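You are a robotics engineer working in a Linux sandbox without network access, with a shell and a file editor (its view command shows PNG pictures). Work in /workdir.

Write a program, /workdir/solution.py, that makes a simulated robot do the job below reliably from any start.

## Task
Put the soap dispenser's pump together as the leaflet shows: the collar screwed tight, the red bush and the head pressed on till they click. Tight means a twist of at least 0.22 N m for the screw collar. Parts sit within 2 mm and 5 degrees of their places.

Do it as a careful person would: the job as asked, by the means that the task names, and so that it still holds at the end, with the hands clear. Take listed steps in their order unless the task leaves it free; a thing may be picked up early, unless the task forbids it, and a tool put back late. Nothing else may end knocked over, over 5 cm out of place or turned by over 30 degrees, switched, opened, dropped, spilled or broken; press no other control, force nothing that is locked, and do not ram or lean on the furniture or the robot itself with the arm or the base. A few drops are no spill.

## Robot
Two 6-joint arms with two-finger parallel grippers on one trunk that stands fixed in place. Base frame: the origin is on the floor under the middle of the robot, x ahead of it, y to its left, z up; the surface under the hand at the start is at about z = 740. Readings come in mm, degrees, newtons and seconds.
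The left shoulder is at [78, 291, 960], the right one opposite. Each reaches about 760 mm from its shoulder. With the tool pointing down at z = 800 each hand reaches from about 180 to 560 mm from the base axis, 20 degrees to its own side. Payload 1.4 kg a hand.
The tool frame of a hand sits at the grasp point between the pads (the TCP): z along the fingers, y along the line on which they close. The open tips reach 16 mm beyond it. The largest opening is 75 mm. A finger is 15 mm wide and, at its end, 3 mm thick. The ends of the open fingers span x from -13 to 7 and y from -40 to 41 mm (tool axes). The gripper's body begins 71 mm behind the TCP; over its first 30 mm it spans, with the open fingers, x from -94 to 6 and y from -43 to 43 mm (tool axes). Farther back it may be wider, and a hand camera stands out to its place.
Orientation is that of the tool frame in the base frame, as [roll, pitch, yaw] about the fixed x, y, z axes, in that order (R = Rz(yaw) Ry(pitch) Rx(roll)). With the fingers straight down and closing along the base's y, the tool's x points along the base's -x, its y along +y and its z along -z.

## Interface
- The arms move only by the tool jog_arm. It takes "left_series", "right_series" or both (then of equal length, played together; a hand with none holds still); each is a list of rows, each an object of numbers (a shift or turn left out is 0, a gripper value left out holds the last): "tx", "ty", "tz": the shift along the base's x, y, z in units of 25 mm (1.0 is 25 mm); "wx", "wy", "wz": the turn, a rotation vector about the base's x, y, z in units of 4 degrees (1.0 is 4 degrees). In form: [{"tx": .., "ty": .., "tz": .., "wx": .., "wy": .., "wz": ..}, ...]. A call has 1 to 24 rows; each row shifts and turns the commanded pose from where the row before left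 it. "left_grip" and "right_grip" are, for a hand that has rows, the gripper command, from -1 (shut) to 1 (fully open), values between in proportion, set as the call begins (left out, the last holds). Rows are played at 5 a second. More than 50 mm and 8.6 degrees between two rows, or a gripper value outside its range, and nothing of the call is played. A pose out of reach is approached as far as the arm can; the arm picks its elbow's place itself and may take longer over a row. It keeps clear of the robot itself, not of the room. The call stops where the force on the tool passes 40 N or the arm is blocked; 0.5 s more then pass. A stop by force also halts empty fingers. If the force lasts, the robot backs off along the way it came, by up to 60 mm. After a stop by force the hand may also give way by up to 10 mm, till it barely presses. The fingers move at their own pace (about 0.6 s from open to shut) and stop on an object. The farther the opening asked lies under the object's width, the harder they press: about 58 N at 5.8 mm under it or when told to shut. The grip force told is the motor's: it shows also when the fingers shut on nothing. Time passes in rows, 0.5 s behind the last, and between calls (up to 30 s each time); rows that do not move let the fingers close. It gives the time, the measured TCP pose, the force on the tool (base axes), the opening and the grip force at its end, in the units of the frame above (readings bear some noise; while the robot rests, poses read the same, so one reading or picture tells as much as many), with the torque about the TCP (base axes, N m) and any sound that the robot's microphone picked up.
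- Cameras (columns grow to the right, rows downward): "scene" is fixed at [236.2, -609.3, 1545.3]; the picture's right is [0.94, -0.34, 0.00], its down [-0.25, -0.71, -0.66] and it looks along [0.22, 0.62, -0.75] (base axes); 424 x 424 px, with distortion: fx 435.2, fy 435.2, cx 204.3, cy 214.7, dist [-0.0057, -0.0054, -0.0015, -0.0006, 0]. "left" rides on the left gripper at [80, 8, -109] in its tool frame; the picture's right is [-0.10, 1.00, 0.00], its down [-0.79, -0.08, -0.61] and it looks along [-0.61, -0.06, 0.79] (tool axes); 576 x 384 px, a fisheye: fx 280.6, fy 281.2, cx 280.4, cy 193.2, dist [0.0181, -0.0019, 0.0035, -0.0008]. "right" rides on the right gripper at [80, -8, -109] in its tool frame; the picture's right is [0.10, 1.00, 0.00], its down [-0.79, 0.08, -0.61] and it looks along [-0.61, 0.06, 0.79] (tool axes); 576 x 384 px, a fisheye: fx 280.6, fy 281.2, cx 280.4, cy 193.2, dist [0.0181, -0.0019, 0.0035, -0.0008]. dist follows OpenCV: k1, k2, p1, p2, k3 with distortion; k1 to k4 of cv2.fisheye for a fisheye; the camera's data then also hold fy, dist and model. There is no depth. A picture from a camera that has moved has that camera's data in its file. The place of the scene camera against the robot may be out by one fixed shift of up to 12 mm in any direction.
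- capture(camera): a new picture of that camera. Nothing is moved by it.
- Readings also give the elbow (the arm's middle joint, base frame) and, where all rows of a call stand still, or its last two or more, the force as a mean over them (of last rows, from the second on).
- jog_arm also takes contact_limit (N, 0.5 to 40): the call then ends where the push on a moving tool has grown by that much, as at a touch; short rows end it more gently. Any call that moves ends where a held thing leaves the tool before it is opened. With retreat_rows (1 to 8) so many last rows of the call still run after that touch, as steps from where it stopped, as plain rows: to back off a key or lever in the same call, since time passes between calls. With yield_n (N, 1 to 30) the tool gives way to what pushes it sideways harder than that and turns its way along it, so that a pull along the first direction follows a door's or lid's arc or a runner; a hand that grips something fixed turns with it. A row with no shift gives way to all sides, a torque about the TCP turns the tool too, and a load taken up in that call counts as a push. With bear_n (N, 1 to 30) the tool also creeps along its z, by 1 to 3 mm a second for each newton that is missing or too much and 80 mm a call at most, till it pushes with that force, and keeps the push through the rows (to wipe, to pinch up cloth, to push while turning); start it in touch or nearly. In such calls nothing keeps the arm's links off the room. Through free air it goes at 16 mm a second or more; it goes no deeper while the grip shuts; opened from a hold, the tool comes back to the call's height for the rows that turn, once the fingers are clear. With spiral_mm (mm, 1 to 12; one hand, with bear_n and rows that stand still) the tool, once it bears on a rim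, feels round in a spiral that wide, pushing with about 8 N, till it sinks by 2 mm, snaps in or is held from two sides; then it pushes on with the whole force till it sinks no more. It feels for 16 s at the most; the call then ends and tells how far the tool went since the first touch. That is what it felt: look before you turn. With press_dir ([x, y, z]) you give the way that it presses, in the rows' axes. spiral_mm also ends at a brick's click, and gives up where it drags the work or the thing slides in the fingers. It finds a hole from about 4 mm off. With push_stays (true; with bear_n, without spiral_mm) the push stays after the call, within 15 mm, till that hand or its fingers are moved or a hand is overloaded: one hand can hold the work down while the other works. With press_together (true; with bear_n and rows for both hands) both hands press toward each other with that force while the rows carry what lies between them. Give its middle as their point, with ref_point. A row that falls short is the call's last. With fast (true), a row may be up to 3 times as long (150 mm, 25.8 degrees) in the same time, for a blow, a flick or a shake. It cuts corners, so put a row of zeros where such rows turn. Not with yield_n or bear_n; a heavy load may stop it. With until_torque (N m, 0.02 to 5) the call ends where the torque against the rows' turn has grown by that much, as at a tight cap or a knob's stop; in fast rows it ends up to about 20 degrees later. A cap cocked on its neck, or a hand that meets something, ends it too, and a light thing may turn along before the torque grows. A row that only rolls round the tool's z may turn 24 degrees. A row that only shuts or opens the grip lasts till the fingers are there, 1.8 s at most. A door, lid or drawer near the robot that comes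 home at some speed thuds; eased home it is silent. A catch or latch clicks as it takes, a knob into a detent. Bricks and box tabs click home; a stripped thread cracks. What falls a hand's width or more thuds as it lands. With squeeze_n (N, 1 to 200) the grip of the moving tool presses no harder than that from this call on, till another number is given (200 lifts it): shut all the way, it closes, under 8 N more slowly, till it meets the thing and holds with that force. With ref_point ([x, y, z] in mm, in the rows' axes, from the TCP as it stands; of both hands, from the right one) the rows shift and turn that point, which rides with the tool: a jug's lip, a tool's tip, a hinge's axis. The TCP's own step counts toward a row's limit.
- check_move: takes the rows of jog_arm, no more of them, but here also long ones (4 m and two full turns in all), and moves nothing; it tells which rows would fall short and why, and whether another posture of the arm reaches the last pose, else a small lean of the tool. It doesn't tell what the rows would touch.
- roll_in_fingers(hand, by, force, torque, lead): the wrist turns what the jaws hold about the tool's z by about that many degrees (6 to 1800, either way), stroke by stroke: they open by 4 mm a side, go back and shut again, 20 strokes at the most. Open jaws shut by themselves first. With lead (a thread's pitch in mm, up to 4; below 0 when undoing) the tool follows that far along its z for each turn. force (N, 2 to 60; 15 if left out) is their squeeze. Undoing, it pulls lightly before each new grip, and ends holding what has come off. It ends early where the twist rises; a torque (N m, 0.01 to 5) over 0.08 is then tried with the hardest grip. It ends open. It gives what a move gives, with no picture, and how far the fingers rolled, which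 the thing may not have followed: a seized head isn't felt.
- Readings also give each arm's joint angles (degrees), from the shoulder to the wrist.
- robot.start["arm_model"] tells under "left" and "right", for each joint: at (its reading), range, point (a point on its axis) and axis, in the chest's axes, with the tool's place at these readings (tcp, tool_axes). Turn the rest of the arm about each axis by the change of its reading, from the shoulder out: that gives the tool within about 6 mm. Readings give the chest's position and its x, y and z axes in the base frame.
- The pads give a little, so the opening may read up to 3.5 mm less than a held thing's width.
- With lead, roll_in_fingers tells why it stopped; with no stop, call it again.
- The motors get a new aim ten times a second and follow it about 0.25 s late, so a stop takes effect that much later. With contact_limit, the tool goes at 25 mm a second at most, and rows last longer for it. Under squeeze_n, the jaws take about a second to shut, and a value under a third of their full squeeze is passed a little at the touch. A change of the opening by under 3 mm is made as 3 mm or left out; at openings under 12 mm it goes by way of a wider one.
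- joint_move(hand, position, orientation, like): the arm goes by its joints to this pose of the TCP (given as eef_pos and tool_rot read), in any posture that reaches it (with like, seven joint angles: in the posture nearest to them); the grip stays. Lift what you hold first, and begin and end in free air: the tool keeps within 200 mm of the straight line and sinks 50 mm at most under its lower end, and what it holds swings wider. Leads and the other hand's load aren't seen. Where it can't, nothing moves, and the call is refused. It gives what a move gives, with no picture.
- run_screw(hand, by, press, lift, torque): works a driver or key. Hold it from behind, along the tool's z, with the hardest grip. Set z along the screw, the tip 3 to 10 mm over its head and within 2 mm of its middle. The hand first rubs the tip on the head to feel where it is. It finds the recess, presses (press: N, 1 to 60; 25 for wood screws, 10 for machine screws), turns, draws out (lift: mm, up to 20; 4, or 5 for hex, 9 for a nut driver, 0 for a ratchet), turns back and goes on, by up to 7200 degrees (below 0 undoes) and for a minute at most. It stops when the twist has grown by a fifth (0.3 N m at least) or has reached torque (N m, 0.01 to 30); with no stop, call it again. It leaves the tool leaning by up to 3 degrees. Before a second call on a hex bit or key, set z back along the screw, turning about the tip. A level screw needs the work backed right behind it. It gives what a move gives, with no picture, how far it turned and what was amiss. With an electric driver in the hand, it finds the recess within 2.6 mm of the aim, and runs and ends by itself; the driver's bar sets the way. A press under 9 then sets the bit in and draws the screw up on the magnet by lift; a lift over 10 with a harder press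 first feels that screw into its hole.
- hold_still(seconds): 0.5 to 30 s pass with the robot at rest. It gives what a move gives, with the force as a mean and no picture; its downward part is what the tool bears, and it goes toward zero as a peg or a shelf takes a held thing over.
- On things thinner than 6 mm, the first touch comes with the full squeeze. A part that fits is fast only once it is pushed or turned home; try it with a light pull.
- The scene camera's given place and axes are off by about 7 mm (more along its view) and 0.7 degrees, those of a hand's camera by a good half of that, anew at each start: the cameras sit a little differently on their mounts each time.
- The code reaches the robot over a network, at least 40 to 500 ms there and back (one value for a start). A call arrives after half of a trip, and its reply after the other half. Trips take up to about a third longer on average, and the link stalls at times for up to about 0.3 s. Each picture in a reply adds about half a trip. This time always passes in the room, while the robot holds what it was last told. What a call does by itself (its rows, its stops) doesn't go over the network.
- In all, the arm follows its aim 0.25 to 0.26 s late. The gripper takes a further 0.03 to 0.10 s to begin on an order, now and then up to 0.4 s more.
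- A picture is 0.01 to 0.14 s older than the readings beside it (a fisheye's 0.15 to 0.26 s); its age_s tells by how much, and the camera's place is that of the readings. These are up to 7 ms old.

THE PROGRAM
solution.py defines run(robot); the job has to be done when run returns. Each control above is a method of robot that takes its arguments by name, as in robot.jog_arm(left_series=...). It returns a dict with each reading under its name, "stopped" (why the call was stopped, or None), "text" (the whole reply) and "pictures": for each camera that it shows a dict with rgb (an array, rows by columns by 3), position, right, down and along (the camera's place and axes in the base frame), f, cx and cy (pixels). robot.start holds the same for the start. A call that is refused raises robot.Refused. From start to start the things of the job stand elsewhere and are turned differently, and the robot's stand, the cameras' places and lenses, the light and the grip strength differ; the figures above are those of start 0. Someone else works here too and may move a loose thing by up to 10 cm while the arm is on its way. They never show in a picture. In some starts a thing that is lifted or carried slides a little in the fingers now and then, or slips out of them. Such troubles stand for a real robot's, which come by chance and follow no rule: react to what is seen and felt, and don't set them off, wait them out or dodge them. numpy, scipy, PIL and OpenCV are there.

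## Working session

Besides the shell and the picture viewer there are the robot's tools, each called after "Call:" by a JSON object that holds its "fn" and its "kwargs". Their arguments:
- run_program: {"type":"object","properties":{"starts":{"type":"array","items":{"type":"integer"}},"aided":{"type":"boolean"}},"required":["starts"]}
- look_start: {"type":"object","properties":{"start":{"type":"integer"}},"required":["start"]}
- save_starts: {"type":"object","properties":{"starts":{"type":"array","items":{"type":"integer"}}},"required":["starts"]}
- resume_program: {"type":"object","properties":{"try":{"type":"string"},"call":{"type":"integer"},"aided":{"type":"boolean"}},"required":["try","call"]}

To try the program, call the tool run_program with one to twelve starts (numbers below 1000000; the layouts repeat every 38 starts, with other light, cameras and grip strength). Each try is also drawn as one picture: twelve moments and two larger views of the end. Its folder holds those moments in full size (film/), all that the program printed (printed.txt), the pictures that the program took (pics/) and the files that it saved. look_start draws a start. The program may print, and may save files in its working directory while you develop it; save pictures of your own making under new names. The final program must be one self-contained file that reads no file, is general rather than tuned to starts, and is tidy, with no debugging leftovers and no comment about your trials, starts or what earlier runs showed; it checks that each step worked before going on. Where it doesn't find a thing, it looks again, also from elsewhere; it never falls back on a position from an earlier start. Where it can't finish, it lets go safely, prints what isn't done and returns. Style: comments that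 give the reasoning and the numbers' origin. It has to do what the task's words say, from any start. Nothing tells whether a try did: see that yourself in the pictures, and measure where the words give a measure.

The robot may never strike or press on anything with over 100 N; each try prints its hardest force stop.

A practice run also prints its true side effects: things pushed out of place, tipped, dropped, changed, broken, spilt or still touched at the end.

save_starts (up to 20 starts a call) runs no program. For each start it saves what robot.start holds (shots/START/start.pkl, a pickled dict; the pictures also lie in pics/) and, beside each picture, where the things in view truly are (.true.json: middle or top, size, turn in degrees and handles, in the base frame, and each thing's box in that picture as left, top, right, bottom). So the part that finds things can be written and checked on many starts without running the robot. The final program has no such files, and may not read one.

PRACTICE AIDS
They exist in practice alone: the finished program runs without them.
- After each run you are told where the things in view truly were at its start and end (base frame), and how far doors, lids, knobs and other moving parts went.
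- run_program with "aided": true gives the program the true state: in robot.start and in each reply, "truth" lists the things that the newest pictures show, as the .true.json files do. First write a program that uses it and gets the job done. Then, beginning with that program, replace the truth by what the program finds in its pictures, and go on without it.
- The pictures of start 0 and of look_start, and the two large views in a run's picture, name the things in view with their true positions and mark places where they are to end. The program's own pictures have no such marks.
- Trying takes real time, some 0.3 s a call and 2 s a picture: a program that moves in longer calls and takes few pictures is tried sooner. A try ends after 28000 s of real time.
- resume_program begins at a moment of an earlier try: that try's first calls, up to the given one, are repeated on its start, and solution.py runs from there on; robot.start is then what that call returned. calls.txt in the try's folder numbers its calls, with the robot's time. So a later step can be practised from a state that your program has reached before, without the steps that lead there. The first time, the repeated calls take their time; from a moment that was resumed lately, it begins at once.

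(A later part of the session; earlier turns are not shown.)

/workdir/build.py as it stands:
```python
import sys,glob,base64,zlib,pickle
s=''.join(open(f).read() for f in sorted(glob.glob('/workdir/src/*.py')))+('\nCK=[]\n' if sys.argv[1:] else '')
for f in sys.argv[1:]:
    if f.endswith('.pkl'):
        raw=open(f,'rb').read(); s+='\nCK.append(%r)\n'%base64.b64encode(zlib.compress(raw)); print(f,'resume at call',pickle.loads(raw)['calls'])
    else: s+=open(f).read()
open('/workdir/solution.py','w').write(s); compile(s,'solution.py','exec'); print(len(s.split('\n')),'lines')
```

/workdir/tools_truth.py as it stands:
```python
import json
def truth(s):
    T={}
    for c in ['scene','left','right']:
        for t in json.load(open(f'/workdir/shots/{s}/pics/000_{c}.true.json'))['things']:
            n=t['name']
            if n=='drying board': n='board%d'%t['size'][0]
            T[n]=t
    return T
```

```bash
cd /workdir && cat src/k_fit.py src/l_screw.py
```

```text
# ======================================================================================
# Putting a part in.
# ======================================================================================

# For each part, as heights of its foot above the bottle's: where it is brought to, the rims that it
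# must pass (whose, and where), where it is let go, and where it then rests.
Seat = collections.namedtuple('Seat', 'above rims free rest')
BARREL = 77.6
MOUTH, STEM = BARREL + 80.2, 197
SEATS = {'ring': Seat(172, [('bottle', 142)], 138.5, 136),
         'barrel': Seat(176, [('ring', 146)], BARREL + 6, BARREL),
         'tube': Seat(MOUTH + 30, [('barrel', MOUTH), ('barrel', MOUTH - 60)], MOUTH - 62, 24),
         'ball': Seat(MOUTH + 30, [('barrel', MOUTH)], MOUTH + 4, 89),
         'spring': Seat(MOUTH + 30, [('barrel', MOUTH)], MOUTH - 20, 94),
         'piston': Seat(MOUTH + 30, [('barrel', MOUTH)], MOUTH - 18, 130),
         'bush': Seat(STEM + 30, [('piston', STEM), ('barrel', MOUTH)], MOUTH - 2, MOUTH - 5.8),
         'collar': Seat(STEM + 22, [('bottle', 149.5)], 140, 135),
         'head': Seat(STEM + 30, [('piston', STEM)], STEM - 3, STEM - 12)}

PRESSED = ('bush', 'head')
# How far above its seat a part may be measured and yet count as down on it.
SLIGHT = {'ring': 2, 'barrel': 2.5, 'piston': 3, 'bush': 0.8, 'collar': 3, 'head': 1.2}


class BottleMoved(Trouble):
    def __str__(self):
        return 'the bottle is not where it was'


def on_axis(belief, host, height):
    """The point at a height above the bottle's foot that lies over the top of the host."""
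    top = carry(belief.at(host), max(solid.high for solid in SHAPES[host]) * EZ)
    return np.r_[top[:2], belief.at('bottle')[2, 3] + height]


def watch(helper, heights, postures):
    """Brings a hand's camera to where it sees the bottle's axis at these heights from the side,
    clear of the other arm's postures."""
    points = helper.belief.at('bottle')[:3, 3] + np.outer(heights, EZ)
    own = bearing(helper, points[0])
    for span, distances, dips in ((30, (150, 180, 220), (15, 25, 35)), (60, (180, 220, 270), (15, 30, 45))):
        q = vantage(helper, points, own + np.arange(-span, span + 1, 15), own, distances, dips, avoid=postures)
        if q is not None:
            travel(helper, q, opening=OPEN)
            if not look(helper, ['bottle'])['bottle']:
                raise BottleMoved
            return
    raise Trouble('no place for the second camera')


def foot_levers(arm):
    """How far the load's foot moves in the room for one degree of each joint."""
    foot = arm.belief.values[arm.load][:3, 3]
    return arm.tool[:3, :3] @ (adjoint(pose(-foot)) @ joint_levers(arm.q))[:3]


def foot_height(arm):
    return arm.belief.at(arm.load)[2, 3] - arm.belief.at('bottle')[2, 3]


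def wiggle(arm, radius):
    """Draws the load twice round a spiral while it bears lightly on a rim, so that it finds the
    hole.  The wrist gives 5 mm to a newton, so the load's own circles are much smaller."""
    aim, steps = arm.aim, np.arange(22)
    spiral = (radius + steps[:, None] / 7) * np.c_[np.cos(0.6 * steps), np.sin(0.6 * steps)]
    aims = np.tile(aim, (24, 1))
    aims[:22, 3:5] += spiral @ np.linalg.inv(foot_levers(arm)[:2, 3:5]).T
    arm.play(aims)


def sight(arm, *hosts):
    """Looks at the load and its host with both cameras."""
    about = [arm.load, *hosts]
    found = [look(eye, about, steady=['spring']) for eye in (arm.other, arm)]
    for name in about:
        if not any(f[name] for f in found):
            raise Trouble('the %s is not to be seen in its place' % name)


def enter(arm, R, host, rim, depth):
    """Lines the load up just over a rim, by both cameras, and dips it in."""
    belief, name = arm.belief, arm.load
    for _ in range(3):
        for height in (rim + 8, rim + 4):
            arm.line(upright_at(arm, R, on_axis(belief, host, height)), 6, free=False)
            sight(arm, host)
        # The shoulder alone takes it down, as every joint that moves adds to the scatter.
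        way = foot_levers(arm)[:, 1]
        goal = upright_at(arm, R, on_axis(belief, host, rim) + 4 * way / way[2])
        ok = arm.settle(goal, belief.values[name][:3, 3], across=0.4, along=1.8, tilt=1.0, axis=unit(way))
        log('   lined up', ok, belief.at(name)[:3, 3] - on_axis(belief, host, rim), 'tilt %.1f' % angle(belief.at(name)[:3, 2], EZ))
        # The ball is let fall from here.  Fingertips that followed it into the bore would catch there.
        if depth <= 0:
            return
        arm.step_joints(np.eye(6)[1] * (rim - depth - 1.5 - foot_height(arm)) / way[2])
        for radius in (2, 5, 5, None):
            log('   dipped', belief.at(name)[:3, 3] - on_axis(belief, host, rim), arm.force)
            if foot_height(arm) < rim - depth + max(0.3 * depth, 1):
                return
            if radius:
                wiggle(arm, radius)
    raise Trouble('the %s does not go into the %s' % (name, host))


def lower(arm, R, host, height):
    """Takes the load straight down, in steps so short that a snag pushes with a few newtons only."""
    belief, snags = arm.belief, 0
    for step in (6, 9, 12) + (15,) * 7:
        before = foot_height(arm)
        if before < height + 2.5:
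            return
        aim = max(before - step, height)
        arm.line(upright_at(arm, R, on_axis(belief, host, aim)), 5, free=False)
        log('   lower', belief.at(arm.load)[:3, 3] - on_axis(belief, host, aim), arm.force)
        if foot_height(arm) > aim + 3:
            snags += 1
            if snags > 2:
                break
            wiggle(arm, 2)
    raise Trouble('the %s is stuck' % arm.load)


def insert(arm):
    """Brings the load over the bottle and as far in as the fingers can take it."""
    belief, name = arm.belief, arm.load
    above, rims, free, _ = SEATS[name]
    (host, first), (_, last) = rims[0], rims[-1]
    R = choose_heading(arm, on_axis(belief, host, free), above - free, [name, 'bottle'])
    postures = arm.motors_for(np.array([upright_at(arm, R, on_axis(belief, host, h)) for h in (above, last, free)]))
    watch(arm.other, (min(first, MOUTH) - 25, first, above - 10), postures)
    travel(arm, postures[0])
    sight(arm)
    for host, rim in rims:
        if rim < first or name == 'collar':
            lower(arm, R, host, rim + 8)
        if not held_well(arm):
            raise Trouble('the %s has slid in the fingers' % name)
        # Fingers that came down farther on the part than they should would meet the rim.
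        stop = free + max(HOLDS[name][0] - 0.5 - fingertips(arm), 0)
        enter(arm, R, host, rim, min(4.5, rim - stop))
    lower(arm, R, host, stop)
    log('   in', belief.at(name)[:3, 3] - on_axis(belief, host, free), arm.force)
    look(arm.other, [name], steady=['spring'])


def press(arm):
    """Pushes the load straight down, harder and harder, till it clicks."""
    q = arm.q
    for force in (4, 8, 12, 16, 20, 25, 30):
        if not arm.clicked:
            aim = q + arm.strain_for(q, force)
            arm.play([*ramp_to(arm.aim, aim, 5), aim, aim, aim])
            log('   press', force, arm.force, arm.belief.at(arm.load)[:3, 3], arm.q - q)
    arm.play(ramp_to(arm.aim, arm.q, 8))


def stand_on_axis(belief, name, height, play):
    """Takes it that a part stands upright over its host, `play` mm about a height."""
    R = (inverse(belief.at('bottle')) @ belief.at(name if name in belief.values else 'bottle'))[:3, :3]
    x, y, _ = carry(inverse(belief.at('bottle')), on_axis(belief, SEATS[name].rims[-1][0], height))
    belief.put(name, pose((x, y, height), swing(R[:, 2], EZ) @ R), spread(0.6, 0.6, play, 1.5, 1.5, 5), 'bottle')


def peer(arms, name):
    """Looks straight down the barrel's bore.  Returns whether a part shows at the bottom of it.

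    The floor there has a third of the wall's light or less.  The tube's cup makes it yellow: red
    exceeds blue by half of their sum.  The ball makes it grey, with a black gap round it at 7 mm
    from the axis.  The spring's coils hide that gap and are thrice as light as the floor."""
    belief = arms[0].belief
    mouth, floor = on_axis(belief, 'barrel', MOUTH), on_axis(belief, 'barrel', SEATS['spring'].rest)
    for arm in arms:
        own = bearing(arm, mouth)
        q = vantage(arm, np.array([mouth, floor]), own + np.arange(-60, 61, 20), own, (150, 175, 200), (90,))
        if q is not None:
            make_way(arm, q[None])
            travel(arm, q, opening=OPEN)
            view = arm.photo()
            if not any(look(arm, ['barrel', 'bottle'], view).values()):
                raise BottleMoved
            rings = [[turn(a * EZ) @ (radius, 0, 0) for a in range(0, 360, 15)] for radius in (3, 7, 10)]
            spots = carry(inverse(camera_of(view)), on_axis(belief, 'barrel', SEATS['spring'].rest) + rings)
            colours = sample(view.rgb, view.pixel(spots))
            (red, _, blue), (middle, edge, wall) = colours[0].mean(0), np.median(colours.mean(2), 1)
            yellow = (red - blue) / (red + blue + 2) > 0.25
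            log('   peer', name, '%.2f' % ((red - blue) / (red + blue + 2)), middle, edge, wall)
            return {'tube': yellow and middle < 0.4 * wall, 'ball': not yellow, 'spring': edge > 1.4 * middle}[name]
    raise Trouble('no place to look down the barrel from')


def seated(arms, name):
    """Whether a part sits in its place.  If it shows elsewhere on the bottle, the belief has it
    there; if it shows nowhere, it is forgotten."""
    belief, (_, _, free, rest) = arms[0].belief, SEATS[name]
    sunk = name in ('tube', 'ball', 'spring')
    stand_on_axis(belief, name, free if sunk else (2 * rest + free) / 3, 1.5 if sunk else (free - rest) / 2)
    found = [look(eye, ['bottle', name], steady=['spring']) for eye in arms]
    if not any(f['bottle'] and f[name] is not None for f in found):
        travel(arms[1], HOME[arms[1].side])
        watch(arms[0], (120, STEM), arms[1].q[None])
        found[0] = look(arms[0], [name], steady=['spring'])
    found = [f[name] for f in found]
    height, tilt = belief.values[name][2, 3], angle(belief.at(name)[:3, 2], EZ)
    log('   seated', name, found, belief.values[name][:3, 3], 'tilt %.1f' % tilt)
    if sunk and not all(found) and peer(arms, name):
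        stand_on_axis(belief, name, rest, 0.5)
        return True
    if not (all if name == 'spring' else any)(found):
        belief.forget(name)
        return False
    clicked = name in PRESSED and any(arm.clicked for arm in arms)
    return not sunk and (clicked or height < rest + SLIGHT[name] and tilt < 6)


# ======================================================================================
# Screwing the collar down.
# ======================================================================================

STACK = ['bottle', *SEATS][:-1]
WIDE = 52           # the opening with which the fingers swing back round the collar


def collar_grips(arm, centre, headings, pitch, raised=0):
    """Postures with the fingers round the collar.  Their tips stay at one height while it sinks."""
    foot = np.r_[centre[:2], TABLE + raised]
    return arm.motors_for(np.array([shifted(hand_on(143, heading, pitch), foot) for heading in headings]))


def longest_run(good):
    edges = np.flatnonzero(np.diff(np.r_[0, good, 0])).reshape(-1, 2)
    return np.arange(*max(edges, key=np.ptp, default=(0, 0)))


def plan_screwing(arm, foot):
    """For a bottle that stands at `foot`: how the other hand can hold its body, and which way and
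    how far this one can then turn the collar.  Returns (cost, the turning arm, the holding hand's
    pose, its way back, the stroke's headings, the turning hand's pitch), or just (inf,)."""
    holder = arm.other
    holds = np.array([shifted(hand_on(floor, bearing(holder, foot) + h, pitch), foot) for h in range(-180, 180, 15)
                      for pitch, floor in ((-65, 70), (-70, 70), (-70, 80), (-70, 90), (-76, 90), (74, 80), (82, 92))])
    backs = -50 * unit(holds[:, :3, 2] * (1, 1, 0))
    drawn = holds.copy()
    drawn[:, :3, 3] += backs
    q = np.array([holder.motors_for(holds), holder.motors_for(drawn)])
    room = np.min([clearance(holder, stage, OPEN, STACK, mind_other=False) for stage in q], 0)
    # A holding hand with its camera underneath sees the bottle poorly.
    costs = strain(q).max(0) / 4 + np.maximum(12 - room, 0) / 3 + (holds[:, 2, 0] < 0)
    headings, best = bearing(arm, foot) + np.arange(130, -131, -5), (np.inf,)
    for pitch in (15, 25, 35):
        # The turning hand must be able to rise from anywhere on its stroke.
        grips = np.array([collar_grips(arm, foot, headings, pitch, raised) for raised in (0, 25, 60)])
        usable = (clearance(arm, grips[0], WIDE, STACK, mind_other=False) > 10) & ~np.isnan(grips).any((0, 2))
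        for k in np.flatnonzero((room > 4) & (costs < best[0] - 1) & usable.any()):
            gaps = np.zeros(len(headings))
            gaps[usable] = apart(arm, grips[:, usable].reshape(-1, 6), WIDE, q[0, k][None], 62).reshape(3, -1).min(0)
            for margin in (10, 15, 20, 25):
                run = longest_run(gaps > margin)
                cost = costs[k] + 25 / max(len(run) - 5, 1) + (25 - margin) / 5
                if len(run) > 9 and cost < best[0]:
                    best = cost, arm, holds[k], backs[k], headings[run], pitch
    return best


def hold_bottle(holder, hold, back):
    belief = holder.belief
    planned = belief.at('bottle')[:3, 3]
    holder.fingers(OPEN)
    travel(holder, holder.motors_for(shifted(hold, back)))
    for away in (back / 2, 0):
        look(holder, ['bottle'])
        goal = shifted(hold, belief.at('bottle')[:3, 3] - planned + away)
        holder.line(goal)
    holder.settle(goal, 10 * EZ, across=1.0, along=2, tilt=1.5)
    holder.fingers(0, 50)
    log('   holding', holder.opening)
    if abs(holder.opening - 59) > 4:
        raise Trouble('the fingers did not close on the bottle')


def twist(arm):
    """The clockwise twist that an arm's motors put on the collar, and the least of it that the other's take up."""
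    return arm.reply[arm.side + '_moment'][2], -arm.reply[arm.other.side + '_moment'][2]


def tighten(arm, room):
    """Winds up the twist, for `room` degrees at most.  Returns whether it reached the mark."""
    arm.fingers(0, 55)
    start = arm.q
    for want in (0.5, 0.7, 0.8, 0.9) + (1.0,) * 8 + (1.2,) * 8:
        arm.play([arm.q + arm.strain_for(arm.q, 5, want)] * 3)
        log('   tighten', want, twist(arm), (arm.q - start)[5])
        if twist(arm)[0] > 0.48 and twist(arm)[1] > 0.3:
            return True
        if norm(gap(arm.frames(start)[6], arm.tool)[3:]) > room:
            break
    return False


def swing_round(arm, path, end):
    here = norm(path - arm.q).argmin()
    arm.follow(path[np.linspace(here, end, abs(end - here) + 1).round().astype(int)])


def screw(arms):
    """One hand holds the bottle, as it would spin on the table at 0.2 N m; the other turns."""
    belief = arms[0].belief
    foot = belief.at('bottle')[:3, 3]
    plan = min((plan_screwing(arm, foot) for arm in arms), key=lambda plan: plan[0])
    if len(plan) == 1:
        raise Trouble('no room for a hand on the bottle')
    _, arm, hold, back, headings, pitch = plan
    log('screw', plan[0], arm.side, headings[[0, -1]], pitch)
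    above = collar_grips(arm, foot, headings, pitch, 60)
    entry = strain(above).argmin()
    travel(arm.other, HOME[arm.other.side])
    travel(arm, above[entry], opening=WIDE)
    if not look(arm, ['collar', 'bottle'])['collar']:
        raise BottleMoved
    hold_bottle(arm.other, hold, back)
    path = collar_grips(arm, belief.at('collar')[:3, 3], headings, pitch)
    arm.line(arm.frames(path[entry])[6], 10)
    # The thread takes about two turns.  The last 20 degrees of a stroke are kept for tightening.
    for stroke in range(1100 // int(np.ptp(headings[:-4])) + 3):
        swing_round(arm, path, 0)
        if stroke < 3:
            look(arm, ['collar', 'bottle'])
            path = collar_grips(arm, belief.at('collar')[:3, 3], headings, pitch)
        arm.settle(arm.frames(path[0])[6], 13 * EZ, across=1.2, along=2, tilt=2)
        arm.fingers(0, 20)
        if abs(arm.opening - 40) > 3:
            raise Trouble('the fingers did not close on the collar')
        stopped = arm.follow(path[1:-4], free=False, push=5, until_torque=0.15)
        log('   stroke', stopped, twist(arm))
        tight = (stopped or twist(arm)[0] > 0.2) and tighten(arm, 20)
        arm.relax()
        arm.fingers(WIDE)
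        if tight:
            break
    else:
        raise Trouble('the collar does not get tight')
    swing_round(arm, path, entry)
    arm.line(shifted(arm.tool, 55 * EZ))
    arm.other.fingers(OPEN)
    arm.other.line(shifted(arm.other.tool, back))
    belief.loosen('bottle', spread(3, 3, 0, 0, 0, 10))
    # Screwed home, the collar's foot is at 129 mm; resting on the thread's start, it was at 135.
    stand_on_axis(belief, 'collar', 131, 3)
    found = [look(eye, ['bottle', 'collar'])['collar'] for eye in arms]
    log('   collar', found, belief.values['collar'][:3, 3])
    return not any(found) or belief.values['collar'][2, 3] < 132.5
```

```bash
cd /workdir && cat src/m_job.py; cat dev_hooks.py dev_run.py; cat sm.sh lg.sh
```

```text
# ======================================================================================
# The job.
# ======================================================================================

def get_bearings(arms):
    """Finds the boards, the leaflet and the parts."""
    views = []
    for arm in arms:
        picture = arm.robot.start['pictures'][arm.side]
        arm.grey = table_grey(picture)
        views.append(arm.develop(picture))
        learn_mount(arm, views[-1])
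    for aside in (0, 12, -12):
        views += survey(arms, aside)
        try:
            find_boards(arms, views)
        except Trouble:
            continue
        arms[0].belief.put('leaflet', find_leaflet(views), spread(5, 25, 0.1, 0.1, 0.1, 2))
        search(views)
        return True
    raise Trouble('the drying boards are not to be found')


def gaps_at(belief, spots, names):
    """How far each spot on the table is from the nearest of the things."""
    points = np.insert(spots, 2, TABLE + 6, -1)
    return np.min([solid.distance(carry(inverse(belief.at(name)), points)) for name in names
                   if belief.frames.get(name) == 'room' for solid in SHAPES[name]] + [np.full(len(spots), 999)], 0)


def free_spot(arm):
    """A place in easy reach with room all round, well away from the bottle."""
    spots = square(np.arange(-400, 501, 10.0))
    spots = spots[(spots[:, 0] > 290) & (np.abs(spots[:, 1]) < 400)]
    cost = (norm(spots - (370, 0.7 * SHOULDERS[arm.side][1])) + 5 * np.maximum(70 - gaps_at(arm.belief, spots, SHAPES), 0)
            + 5 * np.maximum(120 - gaps_at(arm.belief, spots, ['bottle']), 0))
    return spots[cost.argmin()]


def station_costs(belief, spots):
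    """The bottle is best stood midway between the arms, where both hands reach it from many sides,
    with room for them between it and the boards and parts."""
    boards, parts = gaps_at(belief, spots, BOARDS), gaps_at(belief, spots, SEATS)
    return (norm((spots - (355, 0)) * (1.3, 1)) + 3 * np.maximum(75 - parts, 0) + 2 * np.maximum(60 - boards, 0)
            + 1000 * (boards < 38) + 1000 * (parts < 40))


def choose_station(arms):
    """Where the pump is to be put together, or None if the bottle stands well enough as it is."""
    belief = arms[0].belief
    T = belief.at('bottle')
    spots = np.vstack([T[:2, 3], square(np.arange(-140, 141, 10.0)) + (440, 0)])
    cost = station_costs(belief, spots)
    cost[0] += -50 if belief.frames['bottle'] == 'room' and T[2, 2] > 0.99 and T[2, 3] < TABLE + 4 else np.inf
    best = np.inf, None
    for _ in range(12):
        k = cost.argmin()
        if cost[k] + 80 < best[0]:
            screwing = min(plan_screwing(arm, np.r_[spots[k], TABLE])[0] for arm in arms)
            log('station', spots[k], cost[k], screwing)
            best = min(best, (cost[k] + 20 * screwing, k), key=lambda option: option[0])
            cost[norm(spots - spots[k]) < 25] = np.inf
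    if best[0] > 900:
        raise Trouble('no room on the table to work on the bottle')
    return spots[best[1]] if best[1] else None


def holder(arms):
    return next((arm for arm in arms if arm.load), None)


def take(arms, name):
    """The arm that holds a thing fit to be put in.  It is picked up and passed on as need be."""
    belief = arms[0].belief
    for _ in range(6):
        arm = holder(arms)
        if arm is None:
            if belief.frames.get(name) != 'bottle':
                locate(arms, name)
            arm = pick(arms, name)
        seen = sees_load(arm)
        if seen and held_well(arm):
            return arm
        if not (seen and hand_over(arm)):
            set_down(arm, free_spot(arm))
    raise Trouble('the %s is not to be held the right way' % name)


def place_bottle(arms):
    """Returns whether the bottle stands where both hands can work on it; if not, moves it there."""
    belief, arm = arms[0].belief, holder(arms)
    if not (arm and arm.load == 'bottle'):
        locate(arms, 'bottle')
    for name in SEATS:
        if belief.frames.get(name) == 'bottle':
            belief.loosen(name, spread(1, 1, 0.3, 1, 1, 1))
    spot = choose_station(arms)
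    if spot is not None:
        if arm and arm.load != 'bottle':
            set_down(arm, free_spot(arm))
        if not holder(arms):
            pick(arms, 'bottle')
        set_down(take(arms, 'bottle'), spot)
    return spot is None


def put_in(arms, name):
    """One go at putting a part in, from wherever it is.  Returns whether it then sits in its place."""
    belief = arms[0].belief
    if belief.frames.get(name) in ('bottle', None) and seated(arms, name):
        return True
    for arm in arms:
        arm.clicked = False
    if name in PRESSED and belief.frames.get(name) == 'bottle' and belief.values[name][2, 3] < SEATS[name].free + 1.5:
        arm = take_hold(arms, name)
    else:
        arm = take(arms, name)
        insert(arm)
    if name in PRESSED:
        press(arm)
    release(arm, 'bottle', np.zeros((6, 6)), 60 if name in ('bush', 'collar') else 30)
    return seated([arm.other, arm], name)


def back_off(arm):
    """Takes a hand out of touch.  One with a load goes straight up; an empty one opens first."""
    belief = arm.belief
    arm.relax()
    if arm.load and arm.opening < 2.5:
        log('   lost', arm.load, arm.opening)
        belief.forget(arm.load)
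        arm.load, arm.sag = None, np.zeros(6)
    if arm.load:
        foot = belief.at(arm.load)[:3, 3]
        tops = [carry(belief.at(name), 2 * middle_of(name)) for name in ('bottle', *SEATS) if belief.chain(name)[-1] == 'room']
        clear = max([top[2] for top in tops if norm((top - foot)[:2]) < 12] + [TABLE + rise_for(arm.load)]) + 12
        arm.line(shifted(arm.tool, max(clear - foot[2], 5) * EZ), 8)
    elif clearance(arm, arm.q[None])[0] < 12:
        arm.fingers(min(arm.opening + 15, OPEN))
        back = -arm.tool[:3, 2]
        goals = [shifted(arm.tool, 55 * way) for way in (back, EZ, unit(back + EZ), unit(back * (1, 1, 0.01)))]
        arm.line(max(goals, key=lambda goal: np.minimum(clearance(arm, arm.straight(goal)), 12).mean()), 8)


def attempt(step, *details):
    """Does a step that may fail without harm."""
    try:
        step(*details)
    except Trouble as trouble:
        log('   attempt', step.__name__, trouble)


def unload(arms):
    for arm in arms:
        if arm.load:
            attempt(set_down, arm, free_spot(arm))


def persist(arms, step, *details):
    """Does a step till it has worked.  After a trouble the hands back off; every third time a
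    load is put down, to be gripped anew."""
    why = 'it does not end up in its place'
    for go in range(1, 11):
        try:
            if step(arms, *details):
                return
        except Trouble as trouble:
            log('TROUBLE', details, trouble)
            why = str(trouble)
            # The upper hand goes first, as the lower one may be steadying the bottle.
            for arm in sorted(arms, key=lambda arm: -arm.tool[2, 3]):
                attempt(back_off, arm)
            if isinstance(trouble, BottleMoved):
                persist(arms, place_bottle)
            if go % 3 == 0:
                unload(arms)
    raise Trouble(why)


def run(robot):
    belief = Belief(SHAPES)
    arms = [Arm(side, robot, belief) for side in SIDES]
    arms[0].other, arms[1].other = arms[1], arms[0]
    steps = [('put the %s in' % name, put_in, name) for name in SEATS]
    steps.insert(-1, ('screw the collar tight', screw))
    steps[:0] = [('find the things', get_bearings), ('stand the bottle in reach', place_bottle)]
    try:
        while steps:
            persist(arms, *steps[0][1:])
            del steps[0]
        print('The pump is put together.')
    except Trouble as trouble:
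        print('Gave up, as %s.  Not done: %s.' % (trouble, '; '.join(step[0] for step in steps)))
        unload(arms)
    for arm in arms:
        attempt(travel, arm, HOME[arm.side], 35, None if arm.load else OPEN)


# ---------------------------------------------------------------- development hooks
import os, pickle, time, sys
np.set_printoptions(suppress=True, linewidth=200, precision=2)
LOG = open('log.txt', 'w', buffering=1)
def log(*a): print(*a, file=LOG)
NAMES={'soap dispenser':'bottle','seal ring':'ring','pump barrel':'barrel','dip tube':'tube','valve ball':'ball','pump spring':'spring','pump piston':'piston','guide bush':'bush','screw collar':'collar','pump head':'head','leaflet':'leaflet'}
def tname(t): return NAMES.get(t['name']) or {320:'long',256:'short'}.get(int(t['size'][0]),t['name'])
HALF=dict(bottle=71,ring=5,barrel=40,tube=35,ball=6,spring=18,piston=33.5,bush=7.5,collar=11.4,head=13,long=37,short=31,leaflet=133)
def tpose(t):
    n=tname(t); T=pose([*t['centre'][:2],t['foot_top_z'][0]],turn(t['yaw']*EZ))
    if n=='head': T=T@pose([0,13,0],turn(-90*EZ))
    if n=='leaflet': T=T@pose([0,-96,0],turn(90*EZ))
    return T
class Spy:
    def __init__(s,robot): s.robot=robot; s.start=robot.start; s.Refused=robot.Refused; s.calls=0; s.truth={}; s.pics=0; s.t0=time.time(); s.take(robot.start)
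    def take(s,r):
        for t in r.get('truth') or []: s.truth[tname(t)]=t
    def __getattr__(s,n):
        def call(**k):
            if s.calls>BUDGET[0]: raise SystemError('call budget')
            r=getattr(s.robot,n)(**k); s.calls+=1; s.take(r)
            if n=='capture': s.pics+=1; s.last_pic=r['pictures'][k['camera']]
            odd=' / '.join(l for l in r['text'].split('\n') if l and not l.startswith(('left_','right_','chest','t:','truth','left joints','right joints')))
            if n!='capture' and (r.get('stopped') or odd): log('   !',s.calls,n,r.get('stopped'),'|',odd[:400])
            return r
        return call
BUDGET=[2500]; SPY=[None]; SHOTS=[]
def picture(view,marks,tag,crop=25,size=420):
    im=(255*np.clip(view.rgb[:,:,::-1]/200,0,1)**.75).astype(np.uint8); lo=np.zeros(2,int)
    marks=[m for m in marks if len(m[0])]
    if crop is not None and marks:
        U=np.vstack([m[0] for m in marks if m[2]] or [m[0] for m in marks]); lo=np.maximum(U.min(0)-crop,0).astype(int); hi=(U.max(0)+crop).astype(int); im=im[lo[1]:hi[1],lo[0]:hi[0]]
    z=size/max(im.shape[:2]); im=cv2.resize(im,None,fx=z,fy=z,interpolation=cv2.INTER_CUBIC)
    for U,c,_ in marks:
        for u in (U-lo+.5)*z-.5: cv2.circle(im,(int(round(u[0])),int(round(u[1]))),0,c,-1)
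    im=np.ascontiguousarray(im[::-1,::-1]); cv2.putText(im,tag,(2,12),cv2.FONT_HERSHEY_SIMPLEX,.42,(0,255,255),1,cv2.LINE_AA)
    os.makedirs('ov',exist_ok=True); cv2.imwrite('ov/%03d.jpg'%SPY[0].pics,im,[cv2.IMWRITE_JPEG_QUALITY,92])
_fit_thing=fit_thing; _look=look; MARKS=[]
def fit_thing(arm,view,name,noise=0.0):
    seen,f=_fit_thing(arm,view,name,noise); ok=f.count>0
    log('      fit',name+'*'*(np.ndim(noise)>0),f.count,'share %.2f surprise %.1f'%(f.share,f.surprise),gap(seen.T,f.T))
    if ok and MARKS is not None:
        u=f.outline.project(f.T)[0]; main=name not in('long','short','leaflet','bottle')
        MARKS.extend([(u[f.found>.5],(0,255,0),main),(u[f.found<=.5],(0,0,255),main)])
    return seen,f
def look(arm,names,view=None,steady=()):
    view=view or arm.photo(); MARKS.clear(); b=arm.belief
    log('   look #%d'%SPY[0].pics,arm.side,'call',SPY[0].calls)
    r=_look(arm,names,view,steady); picture(view,MARKS,'%d %s %s'%(SPY[0].pics,arm.side,','.join(names)))
    pickle.dump(dict(grey=arm.grey,side=arm.side,names=names,camera=b.camera(arm.side).T,things={n:b.at(n) for n in SHAPES if b.chain(n)[-1]},tools={a.side:(a.tool,a.opening) for a in (arm,arm.other)},truth=dict(SPY[0].truth)),open('ov/%03d.pkl'%SPY[0].pics,'wb'))
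    return r
def compare(b,names):
    for n in names:
        t=SPY[0].truth.get(n)
        if t and b.chain(n)[-1]:
            T=b.at(n); log('      %-7s belief'%n,carry(T,[13*(n=='head'),0,HALF[n]]),'tilt %.1f'%angle(T[:3,2],EZ),'sd',np.sqrt(np.diag(b.doubt(b.where(n))))[:3],'truth',t['centre'],t['tilt'],t['foot_top_z'])

_play=Arm.play; FL=open('forces.txt','w',buffering=1)
def play(self,aims,opening=None,**o):
    r=_play(self,aims,opening,**o)
    if not r: print(self.side,*np.r_[self.aim,self.q,self.sag,self.force,self.reply[self.side+'_moment']].round(3),file=FL)
    return r
Arm.play=play

import traceback, base64, zlib
def checkpoint(arms,tag):
    b=arms[0].belief
    pickle.dump(dict(b=b.__dict__,tag=tag,calls=SPY[0].calls,pics=SPY[0].pics,truth=SPY[0].truth,
        arms=[{k:v for k,v in a.__dict__.items() if k not in('robot','belief','other','reply')} for a in arms]),open('ck_%s.pkl'%tag,'wb'))
    log('CHECKPOINT',tag,'call',SPY[0].calls,'real %.0f cpu %.0f'%(time.time()-SPY[0].t0,time.process_time()))
def restore(arms):
    robot=SPY[0]; b=arms[0].belief
    d=min([pickle.loads(zlib.decompress(base64.b64decode(c))) for c in CK],key=lambda d:sum(np.abs(d['b']['motors'][s]-b.motors[s]).sum() for s in SIDES))
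    robot.calls,robot.pics=d['calls'],d['pics']; robot.truth={**d['truth'],**robot.truth}; b.__dict__.update(d['b'])
    for a,s in zip(arms,d['arms']): a.__dict__.update(s)
    WAIT[0]=d['tag']
WAIT=[None]; STOP=[None]
_get_bearings,_persist,_run,_locate,_seated=get_bearings,persist,run,locate,seated
def get_bearings(arms):
    if CK: restore(arms)
    else: _get_bearings(arms); compare(arms[0].belief,list(SHAPES))
    return True
def persist(arms,step,*details):
    tag=details[0] if details else {screw:'screw',place_bottle:'bottle',get_bearings:None}[step]
    if tag:
        if WAIT[0] not in (None,tag): return
        WAIT[0]=None; checkpoint(arms,tag)
        if tag==STOP[0]: raise SystemError('stop at '+tag)
    _persist(arms,step,*details)
def locate(arms,name):
    _locate(arms,name); compare(arms[0].belief,[name])
def seated(arms,name):
    r=_seated(arms,name); log('SEATED',name,r); compare(arms[0].belief,[name,'bottle']); return r
def run(robot):
    SPY[0]=Spy(robot)
    try: _run(SPY[0])
    except Exception: log(traceback.format_exc()); print('FAILED',traceback.format_exc()[-160:])
    log('time',time.time()-SPY[0].t0,'calls',SPY[0].calls,'cpu',time.process_time())
#!/bin/bash
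# sm.sh run : one-screen summary
for d in /workdir/runs/$1*; do echo "== ${d##*/} $(cat $d/printed.txt | head -c 150 | tr '\n' ' ') $(grep '^time' $d/log.txt | awk '{printf "real %.0f calls %d",$2,$4}')"
grep -E "^TROUBLE|SEATED.*False|  lost|SHORT|thud|left the tool|  attempt|Error|would meet" $d/log.txt | sed "s/^ *! [0-9]* jog_arm//; s/[(']//g; s/,)//; s/TROUBLE/T/; s/  */ /g; s/.*would meet/GUARD/" | cut -c1-90 | awk '{if(!($0 in c))o[n++]=$0; c[$0]++} END{for(i=0;i<n&&i<'${2:-10}';i++)printf "   %dx %s\n",c[o[i]],o[i]}'; done
#!/bin/bash
# lg.sh run start frompattern
sed -n "/$3/,\$p" /workdir/runs/$1*_start$2/log.txt | grep -v "share 0.00\|fit long\|fit short" | sed 's/\[ */[/; s/  */ /g' | awk '/look #/{printf "\n%s%s", $2, substr($3,1,1); next} /^ fit/{printf " %s %s %s s%s;", $2,$3,$5,$7; next} {printf "\n%s", $0}' | grep -v "^ *File\|^ *[~^]" | cut -c1-${4:-200}; echo
```

```bash
cd /workdir && export OMP_NUM_THREADS=1 && python3 build.py dev_hooks.py dev_run.py && cat tmp/s2.py | head -60 && (timeout 400 python3 tmp/s2.py 13 2>&1 | tail -25 | cut -c1-170 > tmp/o13.txt & timeout 400 python3 tmp/s2.py 19 2>&1 | tail -25 | cut -c1-170 > tmp/o19.txt; wait; cat tmp/o13.txt tmp/o19.txt)
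```

```text
2648 lines
"kinematic dry run of the insertions at the station"
exec(open('/workdir/tmp/cache.py').read())
from tools_truth import truth
Arm.photo=lambda s:None
def look(arm,names,*a,**k): return {n:True for n in names}
_route=route; NR=[0]
def route(*a):
    r=_route(*a); NR[0]+=r is None; return r
def peer(arms,name):
    belief=arms[0].belief; mouth, top = on_axis(belief, 'barrel', MOUTH), on_axis(belief, 'barrel', 95)
    for arm in arms:
        own = bearing(arm, mouth); q = vantage(arm, np.array([mouth, top]), own + np.arange(-60, 61, 20), own, (150, 175, 200), (90,))
        if q is not None: make_way(arm, q[None]); travel(arm, q, opening=OPEN); return True
    raise Trouble('no peer')
_fingers=Arm.fingers
for s in [int(a) for a in sys.argv[1:]]:
    robot,b,arms=fake_world(s); t0=time.time(); print(s,end=' '); NR[0]=0
    for t in truth(s).values():
        n=tname(t)
        if n not in b.values and n in SHAPES: b.put(n,pose([*t['centre'][:2],740]),spread(1,1,1,1,1,1))
    log=lambda *a:0
    spot=choose_station(arms); print(spot,end=' ')
    if spot is not None: b.put('bottle',pose([*spot,740]),0)
    for n in [n for n in SEATS if n in b.values]:
        try:
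            v=close_looks(arms,n,35); robot.stop=HOLDS[n][1]; arm=pick(arms,n); insert(arm); release(arm,'bottle',np.zeros((6,6)),60 if n in('bush','collar') else 30)
            stand_on_axis(b,n,SEATS[n].rest,.5)
            if n in('tube','ball','spring'): peer([arm,arm.other],n)
            print('%s%d'%(arm.side[0],len(v)),end=' ')
        except Trouble as e:
            print(n,'<%s>'%e,end=' '); [attempt(back_off,a) for a in arms]; b.put(n,pose(SEATS[n].rest*EZ),0,'bottle')
            for a in arms: a.load=None
    print('noroute',NR[0],'calls',robot.calls,'%.0fs'%(time.time()-t0),flush=True)
13 [350.  70.] l2 l2 r2 l2 r2 r2 l2 l2 l2 noroute 1 calls 194 39s
19 [420.   0.] r2 l2 r2 l2 r2 r2 l2 r2 l2 noroute 1 calls 188 48s
```

Call:
{"fn": "run_program", "kwargs": {"starts": [5,8,11,3,7,10,13,19], "aided": true}}

```text
start 5: the program ran to its end; ended at 1401 s after 750 calls; force stops 0; side effects: none; picture: runs/049_start5/film.png
truly, at the start (base frame, mm): soap dispenser middle [554.0, -124.0, 811.0], turned 172.0 degrees; seal ring middle [525.0, -282.0, 745.0], turned 35.0 degrees; pump barrel middle [435.0, 273.0, 792.0], turned -115.0 degrees; dip tube middle [423.0, -326.0, 789.0], turned -89.0 degrees; valve ball middle [434.0, -3.0, 746.0], turned 178.0 degrees; pump spring middle [370.0, -394.0, 758.0], turned 145.0 degrees; pump piston middle [422.0, -262.0, 785.0], turned -89.0 degrees; guide bush middle [388.0, 34.0, 747.0], turned 103.0 degrees; screw collar middle [524.0, -13.0, 751.0], turned -121.0 degrees; pump head middle [313.0, 101.0, 765.0], turned 60.0 degrees; drying board middle [361.0, 170.0, 771.0], turned -105.0 degrees; drying board middle [422.0, -198.0, 777.0], turned -89.0 degrees
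truly, at the end (base frame, mm): soap dispenser middle [311.0, -13.0, 811.0], turned -157.0 degrees; pump barrel middle [311.0, -13.0, 858.0], turned -159.0 degrees; pump piston middle [311.0, -13.0, 903.0], turned -55.0 degrees; guide bush middle [311.0, -13.0, 900.0], turned 82.0 degrees; screw collar middle [311.0, -13.0, 880.0], turned -104.0 degrees; pump head middle [321.0, -20.0, 937.0], turned 55.0 degrees; drying board middle [422.0, -197.0, 777.0], turned -89.0 degrees; drying board middle [361.0, 170.0, 771.0], turned -105.0 degrees
The pump is put together.

start 8: the program ran to its end; ended at 983 s after 622 calls; force stops 0; side effects: none; picture: runs/049_start8/film.png
truly, at the start (base frame, mm): soap dispenser middle [549.0, 10.0, 811.0], turned 177.0 degrees; seal ring middle [552.0, -155.0, 745.0], turned -140.0 degrees; pump barrel middle [445.0, 340.0, 780.0], turned 176.0 degrees; dip tube middle [455.0, -298.0, 789.0], turned -90.0 degrees; valve ball middle [382.0, 198.0, 746.0], turned 35.0 degrees; pump spring middle [390.0, -325.0, 758.0], turned 102.0 degrees; pump piston middle [455.0, -234.0, 785.0], turned -90.0 degrees; guide bush middle [431.0, 37.0, 747.0], turned 168.0 degrees; screw collar middle [368.0, 25.0, 751.0], turned -78.0 degrees; pump head middle [545.0, 217.0, 753.0], turned -34.0 degrees; drying board middle [474.0, 196.0, 771.0], turned -92.0 degrees; drying board middle [455.0, -170.0, 777.0], turned -90.0 degrees
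truly, at the end (base frame, mm): soap dispenser middle [349.0, -73.0, 811.0], turned 177.0 degrees; pump barrel middle [348.0, -73.0, 858.0], turned 119.0 degrees; pump piston middle [349.0, -73.0, 903.0], turned -60.0 degrees; guide bush middle [348.0, -73.0, 900.0], turned 147.0 degrees; screw collar middle [349.0, -73.0, 880.0], turned -77.0 degrees; pump head middle [336.0, -70.0, 937.0], turned -107.0 degrees; drying board middle [455.0, -170.0, 777.0], turned -90.0 degrees; drying board middle [474.0, 196.0, 771.0], turned -92.0 degrees
The pump is put together.

start 11: the program ran to its end; ended at 1126 s after 699 calls; force stops 0; side effects: none; picture: runs/049_start11/film.png
truly, at the start (base frame, mm): soap dispenser middle [395.0, -52.0, 811.0], turned -170.0 degrees; seal ring middle [597.0, -441.0, 745.0], turned 37.0 degrees; pump barrel middle [647.0, 138.0, 780.0], turned 159.0 degrees; dip tube middle [554.0, -344.0, 789.0], turned -92.0 degrees; valve ball middle [641.0, 210.0, 746.0], turned 26.0 degrees; pump spring middle [476.0, -100.0, 758.0], turned 11.0 degrees; pump piston middle [556.0, -280.0, 785.0], turned -92.0 degrees; guide bush middle [647.0, 278.0, 747.0], turned -141.0 degrees; screw collar middle [452.0, -246.0, 751.0], turned -88.0 degrees; pump head middle [448.0, 136.0, 762.0], turned 3.0 degrees; drying board middle [486.0, 144.0, 771.0], turned -59.0 degrees
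truly, at the end (base frame, mm): soap dispenser middle [350.0, -3.0, 811.0], turned -178.0 degrees; pump barrel middle [350.0, -4.0, 858.0], turned 112.0 degrees; pump piston middle [350.0, -4.0, 903.0], turned -86.0 degrees; guide bush middle [350.0, -4.0, 900.0], turned 156.0 degrees; screw collar middle [350.0, -3.0, 880.0], turned -69.0 degrees; pump head middle [361.0, 2.0, 937.0], turned 119.0 degrees; drying board middle [486.0, 144.0, 771.0], turned -59.0 degrees; drying board middle [558.0, -216.0, 777.0], turned -92.0 degrees
The pump is put together.

start 3: the program ran to its end; ended at 1098 s after 686 calls; force stops 0; side effects: none; picture: runs/049_start3/film.png
truly, at the start (base frame, mm): soap dispenser middle [424.0, -28.0, 811.0], turned -1.0 degrees; seal ring middle [441.0, -348.0, 745.0], turned -166.0 degrees; pump barrel middle [602.0, 233.0, 780.0], turned 160.0 degrees; dip tube middle [521.0, -360.0, 789.0], turned -102.0 degrees; valve ball middle [415.0, 174.0, 746.0], turned 150.0 degrees; pump spring middle [563.0, -478.0, 758.0], turned 155.0 degrees; pump piston middle [534.0, -298.0, 785.0], turned -102.0 degrees; guide bush middle [579.0, 62.0, 747.0], turned -105.0 degrees; screw collar middle [503.0, -161.0, 759.0], turned -134.0 degrees; pump head middle [603.0, -4.0, 753.0], turned 9.0 degrees; drying board middle [503.0, 162.0, 771.0], turned -88.0 degrees
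truly, at the end (base frame, mm): soap dispenser middle [351.0, -8.0, 811.0], turned 5.0 degrees; pump barrel middle [351.0, -8.0, 858.0], turned 116.0 degrees; pump piston middle [351.0, -8.0, 903.0], turned -65.0 degrees; guide bush middle [351.0, -8.0, 900.0], turned -28.0 degrees; screw collar middle [351.0, -8.0, 880.0], turned -131.0 degrees; pump head middle [353.0, -21.0, 937.0], turned 9.0 degrees; drying board middle [503.0, 162.0, 771.0], turned -88.0 degrees; drying board middle [547.0, -234.0, 777.0], turned -102.0 degrees
The pump is put together.

start 7: the program ran to its end; ended at 1125 s after 664 calls; force stops 0; side effects: none; picture: runs/049_start7/film.png
truly, at the start (base frame, mm): soap dispenser middle [519.0, 82.0, 811.0], turned -172.0 degrees; seal ring middle [577.0, -16.0, 745.0], turned -45.0 degrees; pump barrel middle [484.0, 480.0, 780.0], turned 93.0 degrees; dip tube middle [392.0, -280.0, 789.0], turned -93.0 degrees; pump spring middle [396.0, -48.0, 770.0], turned -137.0 degrees; pump piston middle [395.0, -216.0, 785.0], turned -93.0 degrees; guide bush middle [392.0, 66.0, 747.0], turned -67.0 degrees; screw collar middle [337.0, -107.0, 758.0], turned 73.0 degrees; pump head middle [365.0, 228.0, 753.0], turned 123.0 degrees; drying board middle [455.0, 300.0, 771.0], turned -90.0 degrees; drying board middle [398.0, -152.0, 777.0], turned -93.0 degrees
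truly, at the end (base frame, mm): soap dispenser middle [294.0, 1.0, 811.0], turned 152.0 degrees; pump barrel middle [293.0, 2.0, 858.0], turned 24.0 degrees; pump piston middle [292.0, 2.0, 903.0], turned -52.0 degrees; guide bush middle [293.0, 2.0, 900.0], turned -86.0 degrees; screw collar middle [294.0, 1.0, 880.0], turned 24.0 degrees; pump head middle [305.0, -2.0, 937.0], turned 73.0 degrees; drying board middle [455.0, 300.0, 771.0], turned -90.0 degrees; drying board middle [398.0, -152.0, 777.0], turned -93.0 degrees
The pump is put together.

start 10: the program ran to its end; ended at 999 s after 662 calls; force stops 0; side effects: none; picture: runs/049_start10/film.png
truly, at the start (base frame, mm): soap dispenser middle [456.0, 7.0, 811.0], turned 126.0 degrees; seal ring middle [373.0, -322.0, 754.0], turned 79.0 degrees; pump barrel middle [370.0, 263.0, 780.0], turned -23.0 degrees; dip tube middle [419.0, -358.0, 789.0], turned -96.0 degrees; pump spring middle [538.0, -299.0, 758.0], turned -84.0 degrees; pump piston middle [426.0, -294.0, 785.0], turned -96.0 degrees; guide bush middle [428.0, 377.0, 747.0], turned -164.0 degrees; screw collar middle [496.0, -180.0, 759.0], turned -87.0 degrees; pump head middle [350.0, 38.0, 753.0], turned -101.0 degrees; drying board middle [431.0, 213.0, 771.0], turned -95.0 degrees; drying board middle [432.0, -230.0, 777.0], turned -96.0 degrees
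truly, at the end (base frame, mm): soap dispenser middle [329.0, -46.0, 811.0], turned 115.0 degrees; pump barrel middle [328.0, -46.0, 858.0], turned -57.0 degrees; pump piston middle [328.0, -46.0, 903.0], turned -70.0 degrees; guide bush middle [328.0, -46.0, 900.0], turned 131.0 degrees; screw collar middle [329.0, -46.0, 880.0], turned -44.0 degrees; pump head middle [316.0, -41.0, 937.0], turned -112.0 degrees; drying board middle [432.0, -230.0, 777.0], turned -96.0 degrees; drying board middle [431.0, 213.0, 771.0], turned -95.0 degrees
The pump is put together.

start 13: the program ran to its end; ended at 919 s after 557 calls; force stops 0; side effects: none; picture: runs/049_start13/film.png
truly, at the start (base frame, mm): soap dispenser middle [432.0, 35.0, 811.0], turned 10.0 degrees; seal ring middle [555.0, 111.0, 745.0], turned 18.0 degrees; pump barrel middle [547.0, 370.0, 780.0], turned -111.0 degrees; dip tube middle [421.0, -309.0, 789.0], turned -81.0 degrees; valve ball middle [554.0, 214.0, 746.0], turned -44.0 degrees; pump spring middle [557.0, -221.0, 758.0], turned 101.0 degrees; pump piston middle [410.0, -246.0, 785.0], turned -81.0 degrees; guide bush middle [419.0, 329.0, 747.0], turned 23.0 degrees; screw collar middle [336.0, -26.0, 759.0], turned 82.0 degrees; pump head middle [314.0, 309.0, 753.0], turned 37.0 degrees; drying board middle [400.0, -182.0, 777.0], turned -81.0 degrees; drying board middle [361.0, 274.0, 771.0], turned -92.0 degrees
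truly, at the end (base frame, mm): 
Gave up, as the barrel is not to be seen in its place.  Not done: put the spring in; put the piston in; put the bush in; put the collar in; screw the collar tight; put the head in.

start 19: the program ran to its end; ended at 1016 s after 610 calls; force stops 0; side effects: none; picture: runs/049_start19/film.png
truly, at the start (base frame, mm): soap dispenser middle [516.0, -1.0, 811.0], turned -123.0 degrees; seal ring middle [405.0, -180.0, 753.0], turned -147.0 degrees; pump barrel middle [382.0, 281.0, 780.0], turned 126.0 degrees; dip tube middle [455.0, -348.0, 789.0], turned -90.0 degrees; valve ball middle [516.0, 310.0, 746.0], turned -31.0 degrees; pump spring middle [492.0, -225.0, 770.0], turned 164.0 degrees; pump piston middle [455.0, -284.0, 785.0], turned -90.0 degrees; guide bush middle [536.0, 98.0, 747.0], turned 63.0 degrees; screw collar middle [551.0, -281.0, 751.0], turned 21.0 degrees; pump head middle [357.0, -60.0, 753.0], turned -155.0 degrees; drying board middle [351.0, 143.0, 771.0], turned -103.0 degrees; drying board middle [455.0, -220.0, 777.0], turned -90.0 degrees
truly, at the end (base frame, mm): soap dispenser middle [419.0, -2.0, 811.0], turned -116.0 degrees; pump barrel middle [419.0, -1.0, 858.0], turned 86.0 degrees; pump piston middle [418.0, -1.0, 903.0], turned -89.0 degrees; guide bush middle [419.0, -1.0, 900.0], turned 64.0 degrees; screw collar middle [419.0, -2.0, 880.0], turned 55.0 degrees; pump head middle [411.0, 9.0, 937.0], turned -143.0 degrees; drying board middle [454.0, -220.0, 777.0], turned -90.0 degrees; drying board middle [351.0, 143.0, 771.0], turned -103.0 degrees
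The pump is put together.
```

```bash
cd /workdir && ./sm.sh 049 14
```

```text
== 049_start10 The pump is put together.  real 1342 calls 662
   1x T piston the piston is stuck
== 049_start11 The pump is put together.  real 1263 calls 699
   1x T head the fingers did not close on the head
   2x T head the head is not where it was
== 049_start13 Gave up, as the barrel is not to be seen in its place.  Not done: put the spring in; put the piston in; put the bush in; put the collar in; screw the  real 850 calls 557
   1x T spring the spring is stuck
   1x  stopped in row 19 right hand): the held thing left the tool; the commanded pose is now th
   1x T spring stopped in row 19 right hand): the held thing left the tool
   1x  lost spring 0.0
   1x T spring the bottle is not where it was
   1x SEATED spring False
   7x T spring the barrel is not to be seen in its place
== 049_start19 The pump is put together.  real 1187 calls 610
   1x T bush the bush is stuck
== 049_start3 The pump is put together.  real 1297 calls 686
   1x T bush the fingers did not close on the bush
== 049_start5 The pump is put together.  real 1360 calls 750
   1x T bush a straight move leaves the reach of the arm
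   2x SEATED bush False
   1x T bush the bush is not to be found
== 049_start7 The pump is put together.  real 1205 calls 664
   6x T collar the collar is not where it was
== 049_start8 The pump is put together.  real 1118 calls 622
   2x SEATED tube False
   1x T tube the fingers did not close on the tube
```

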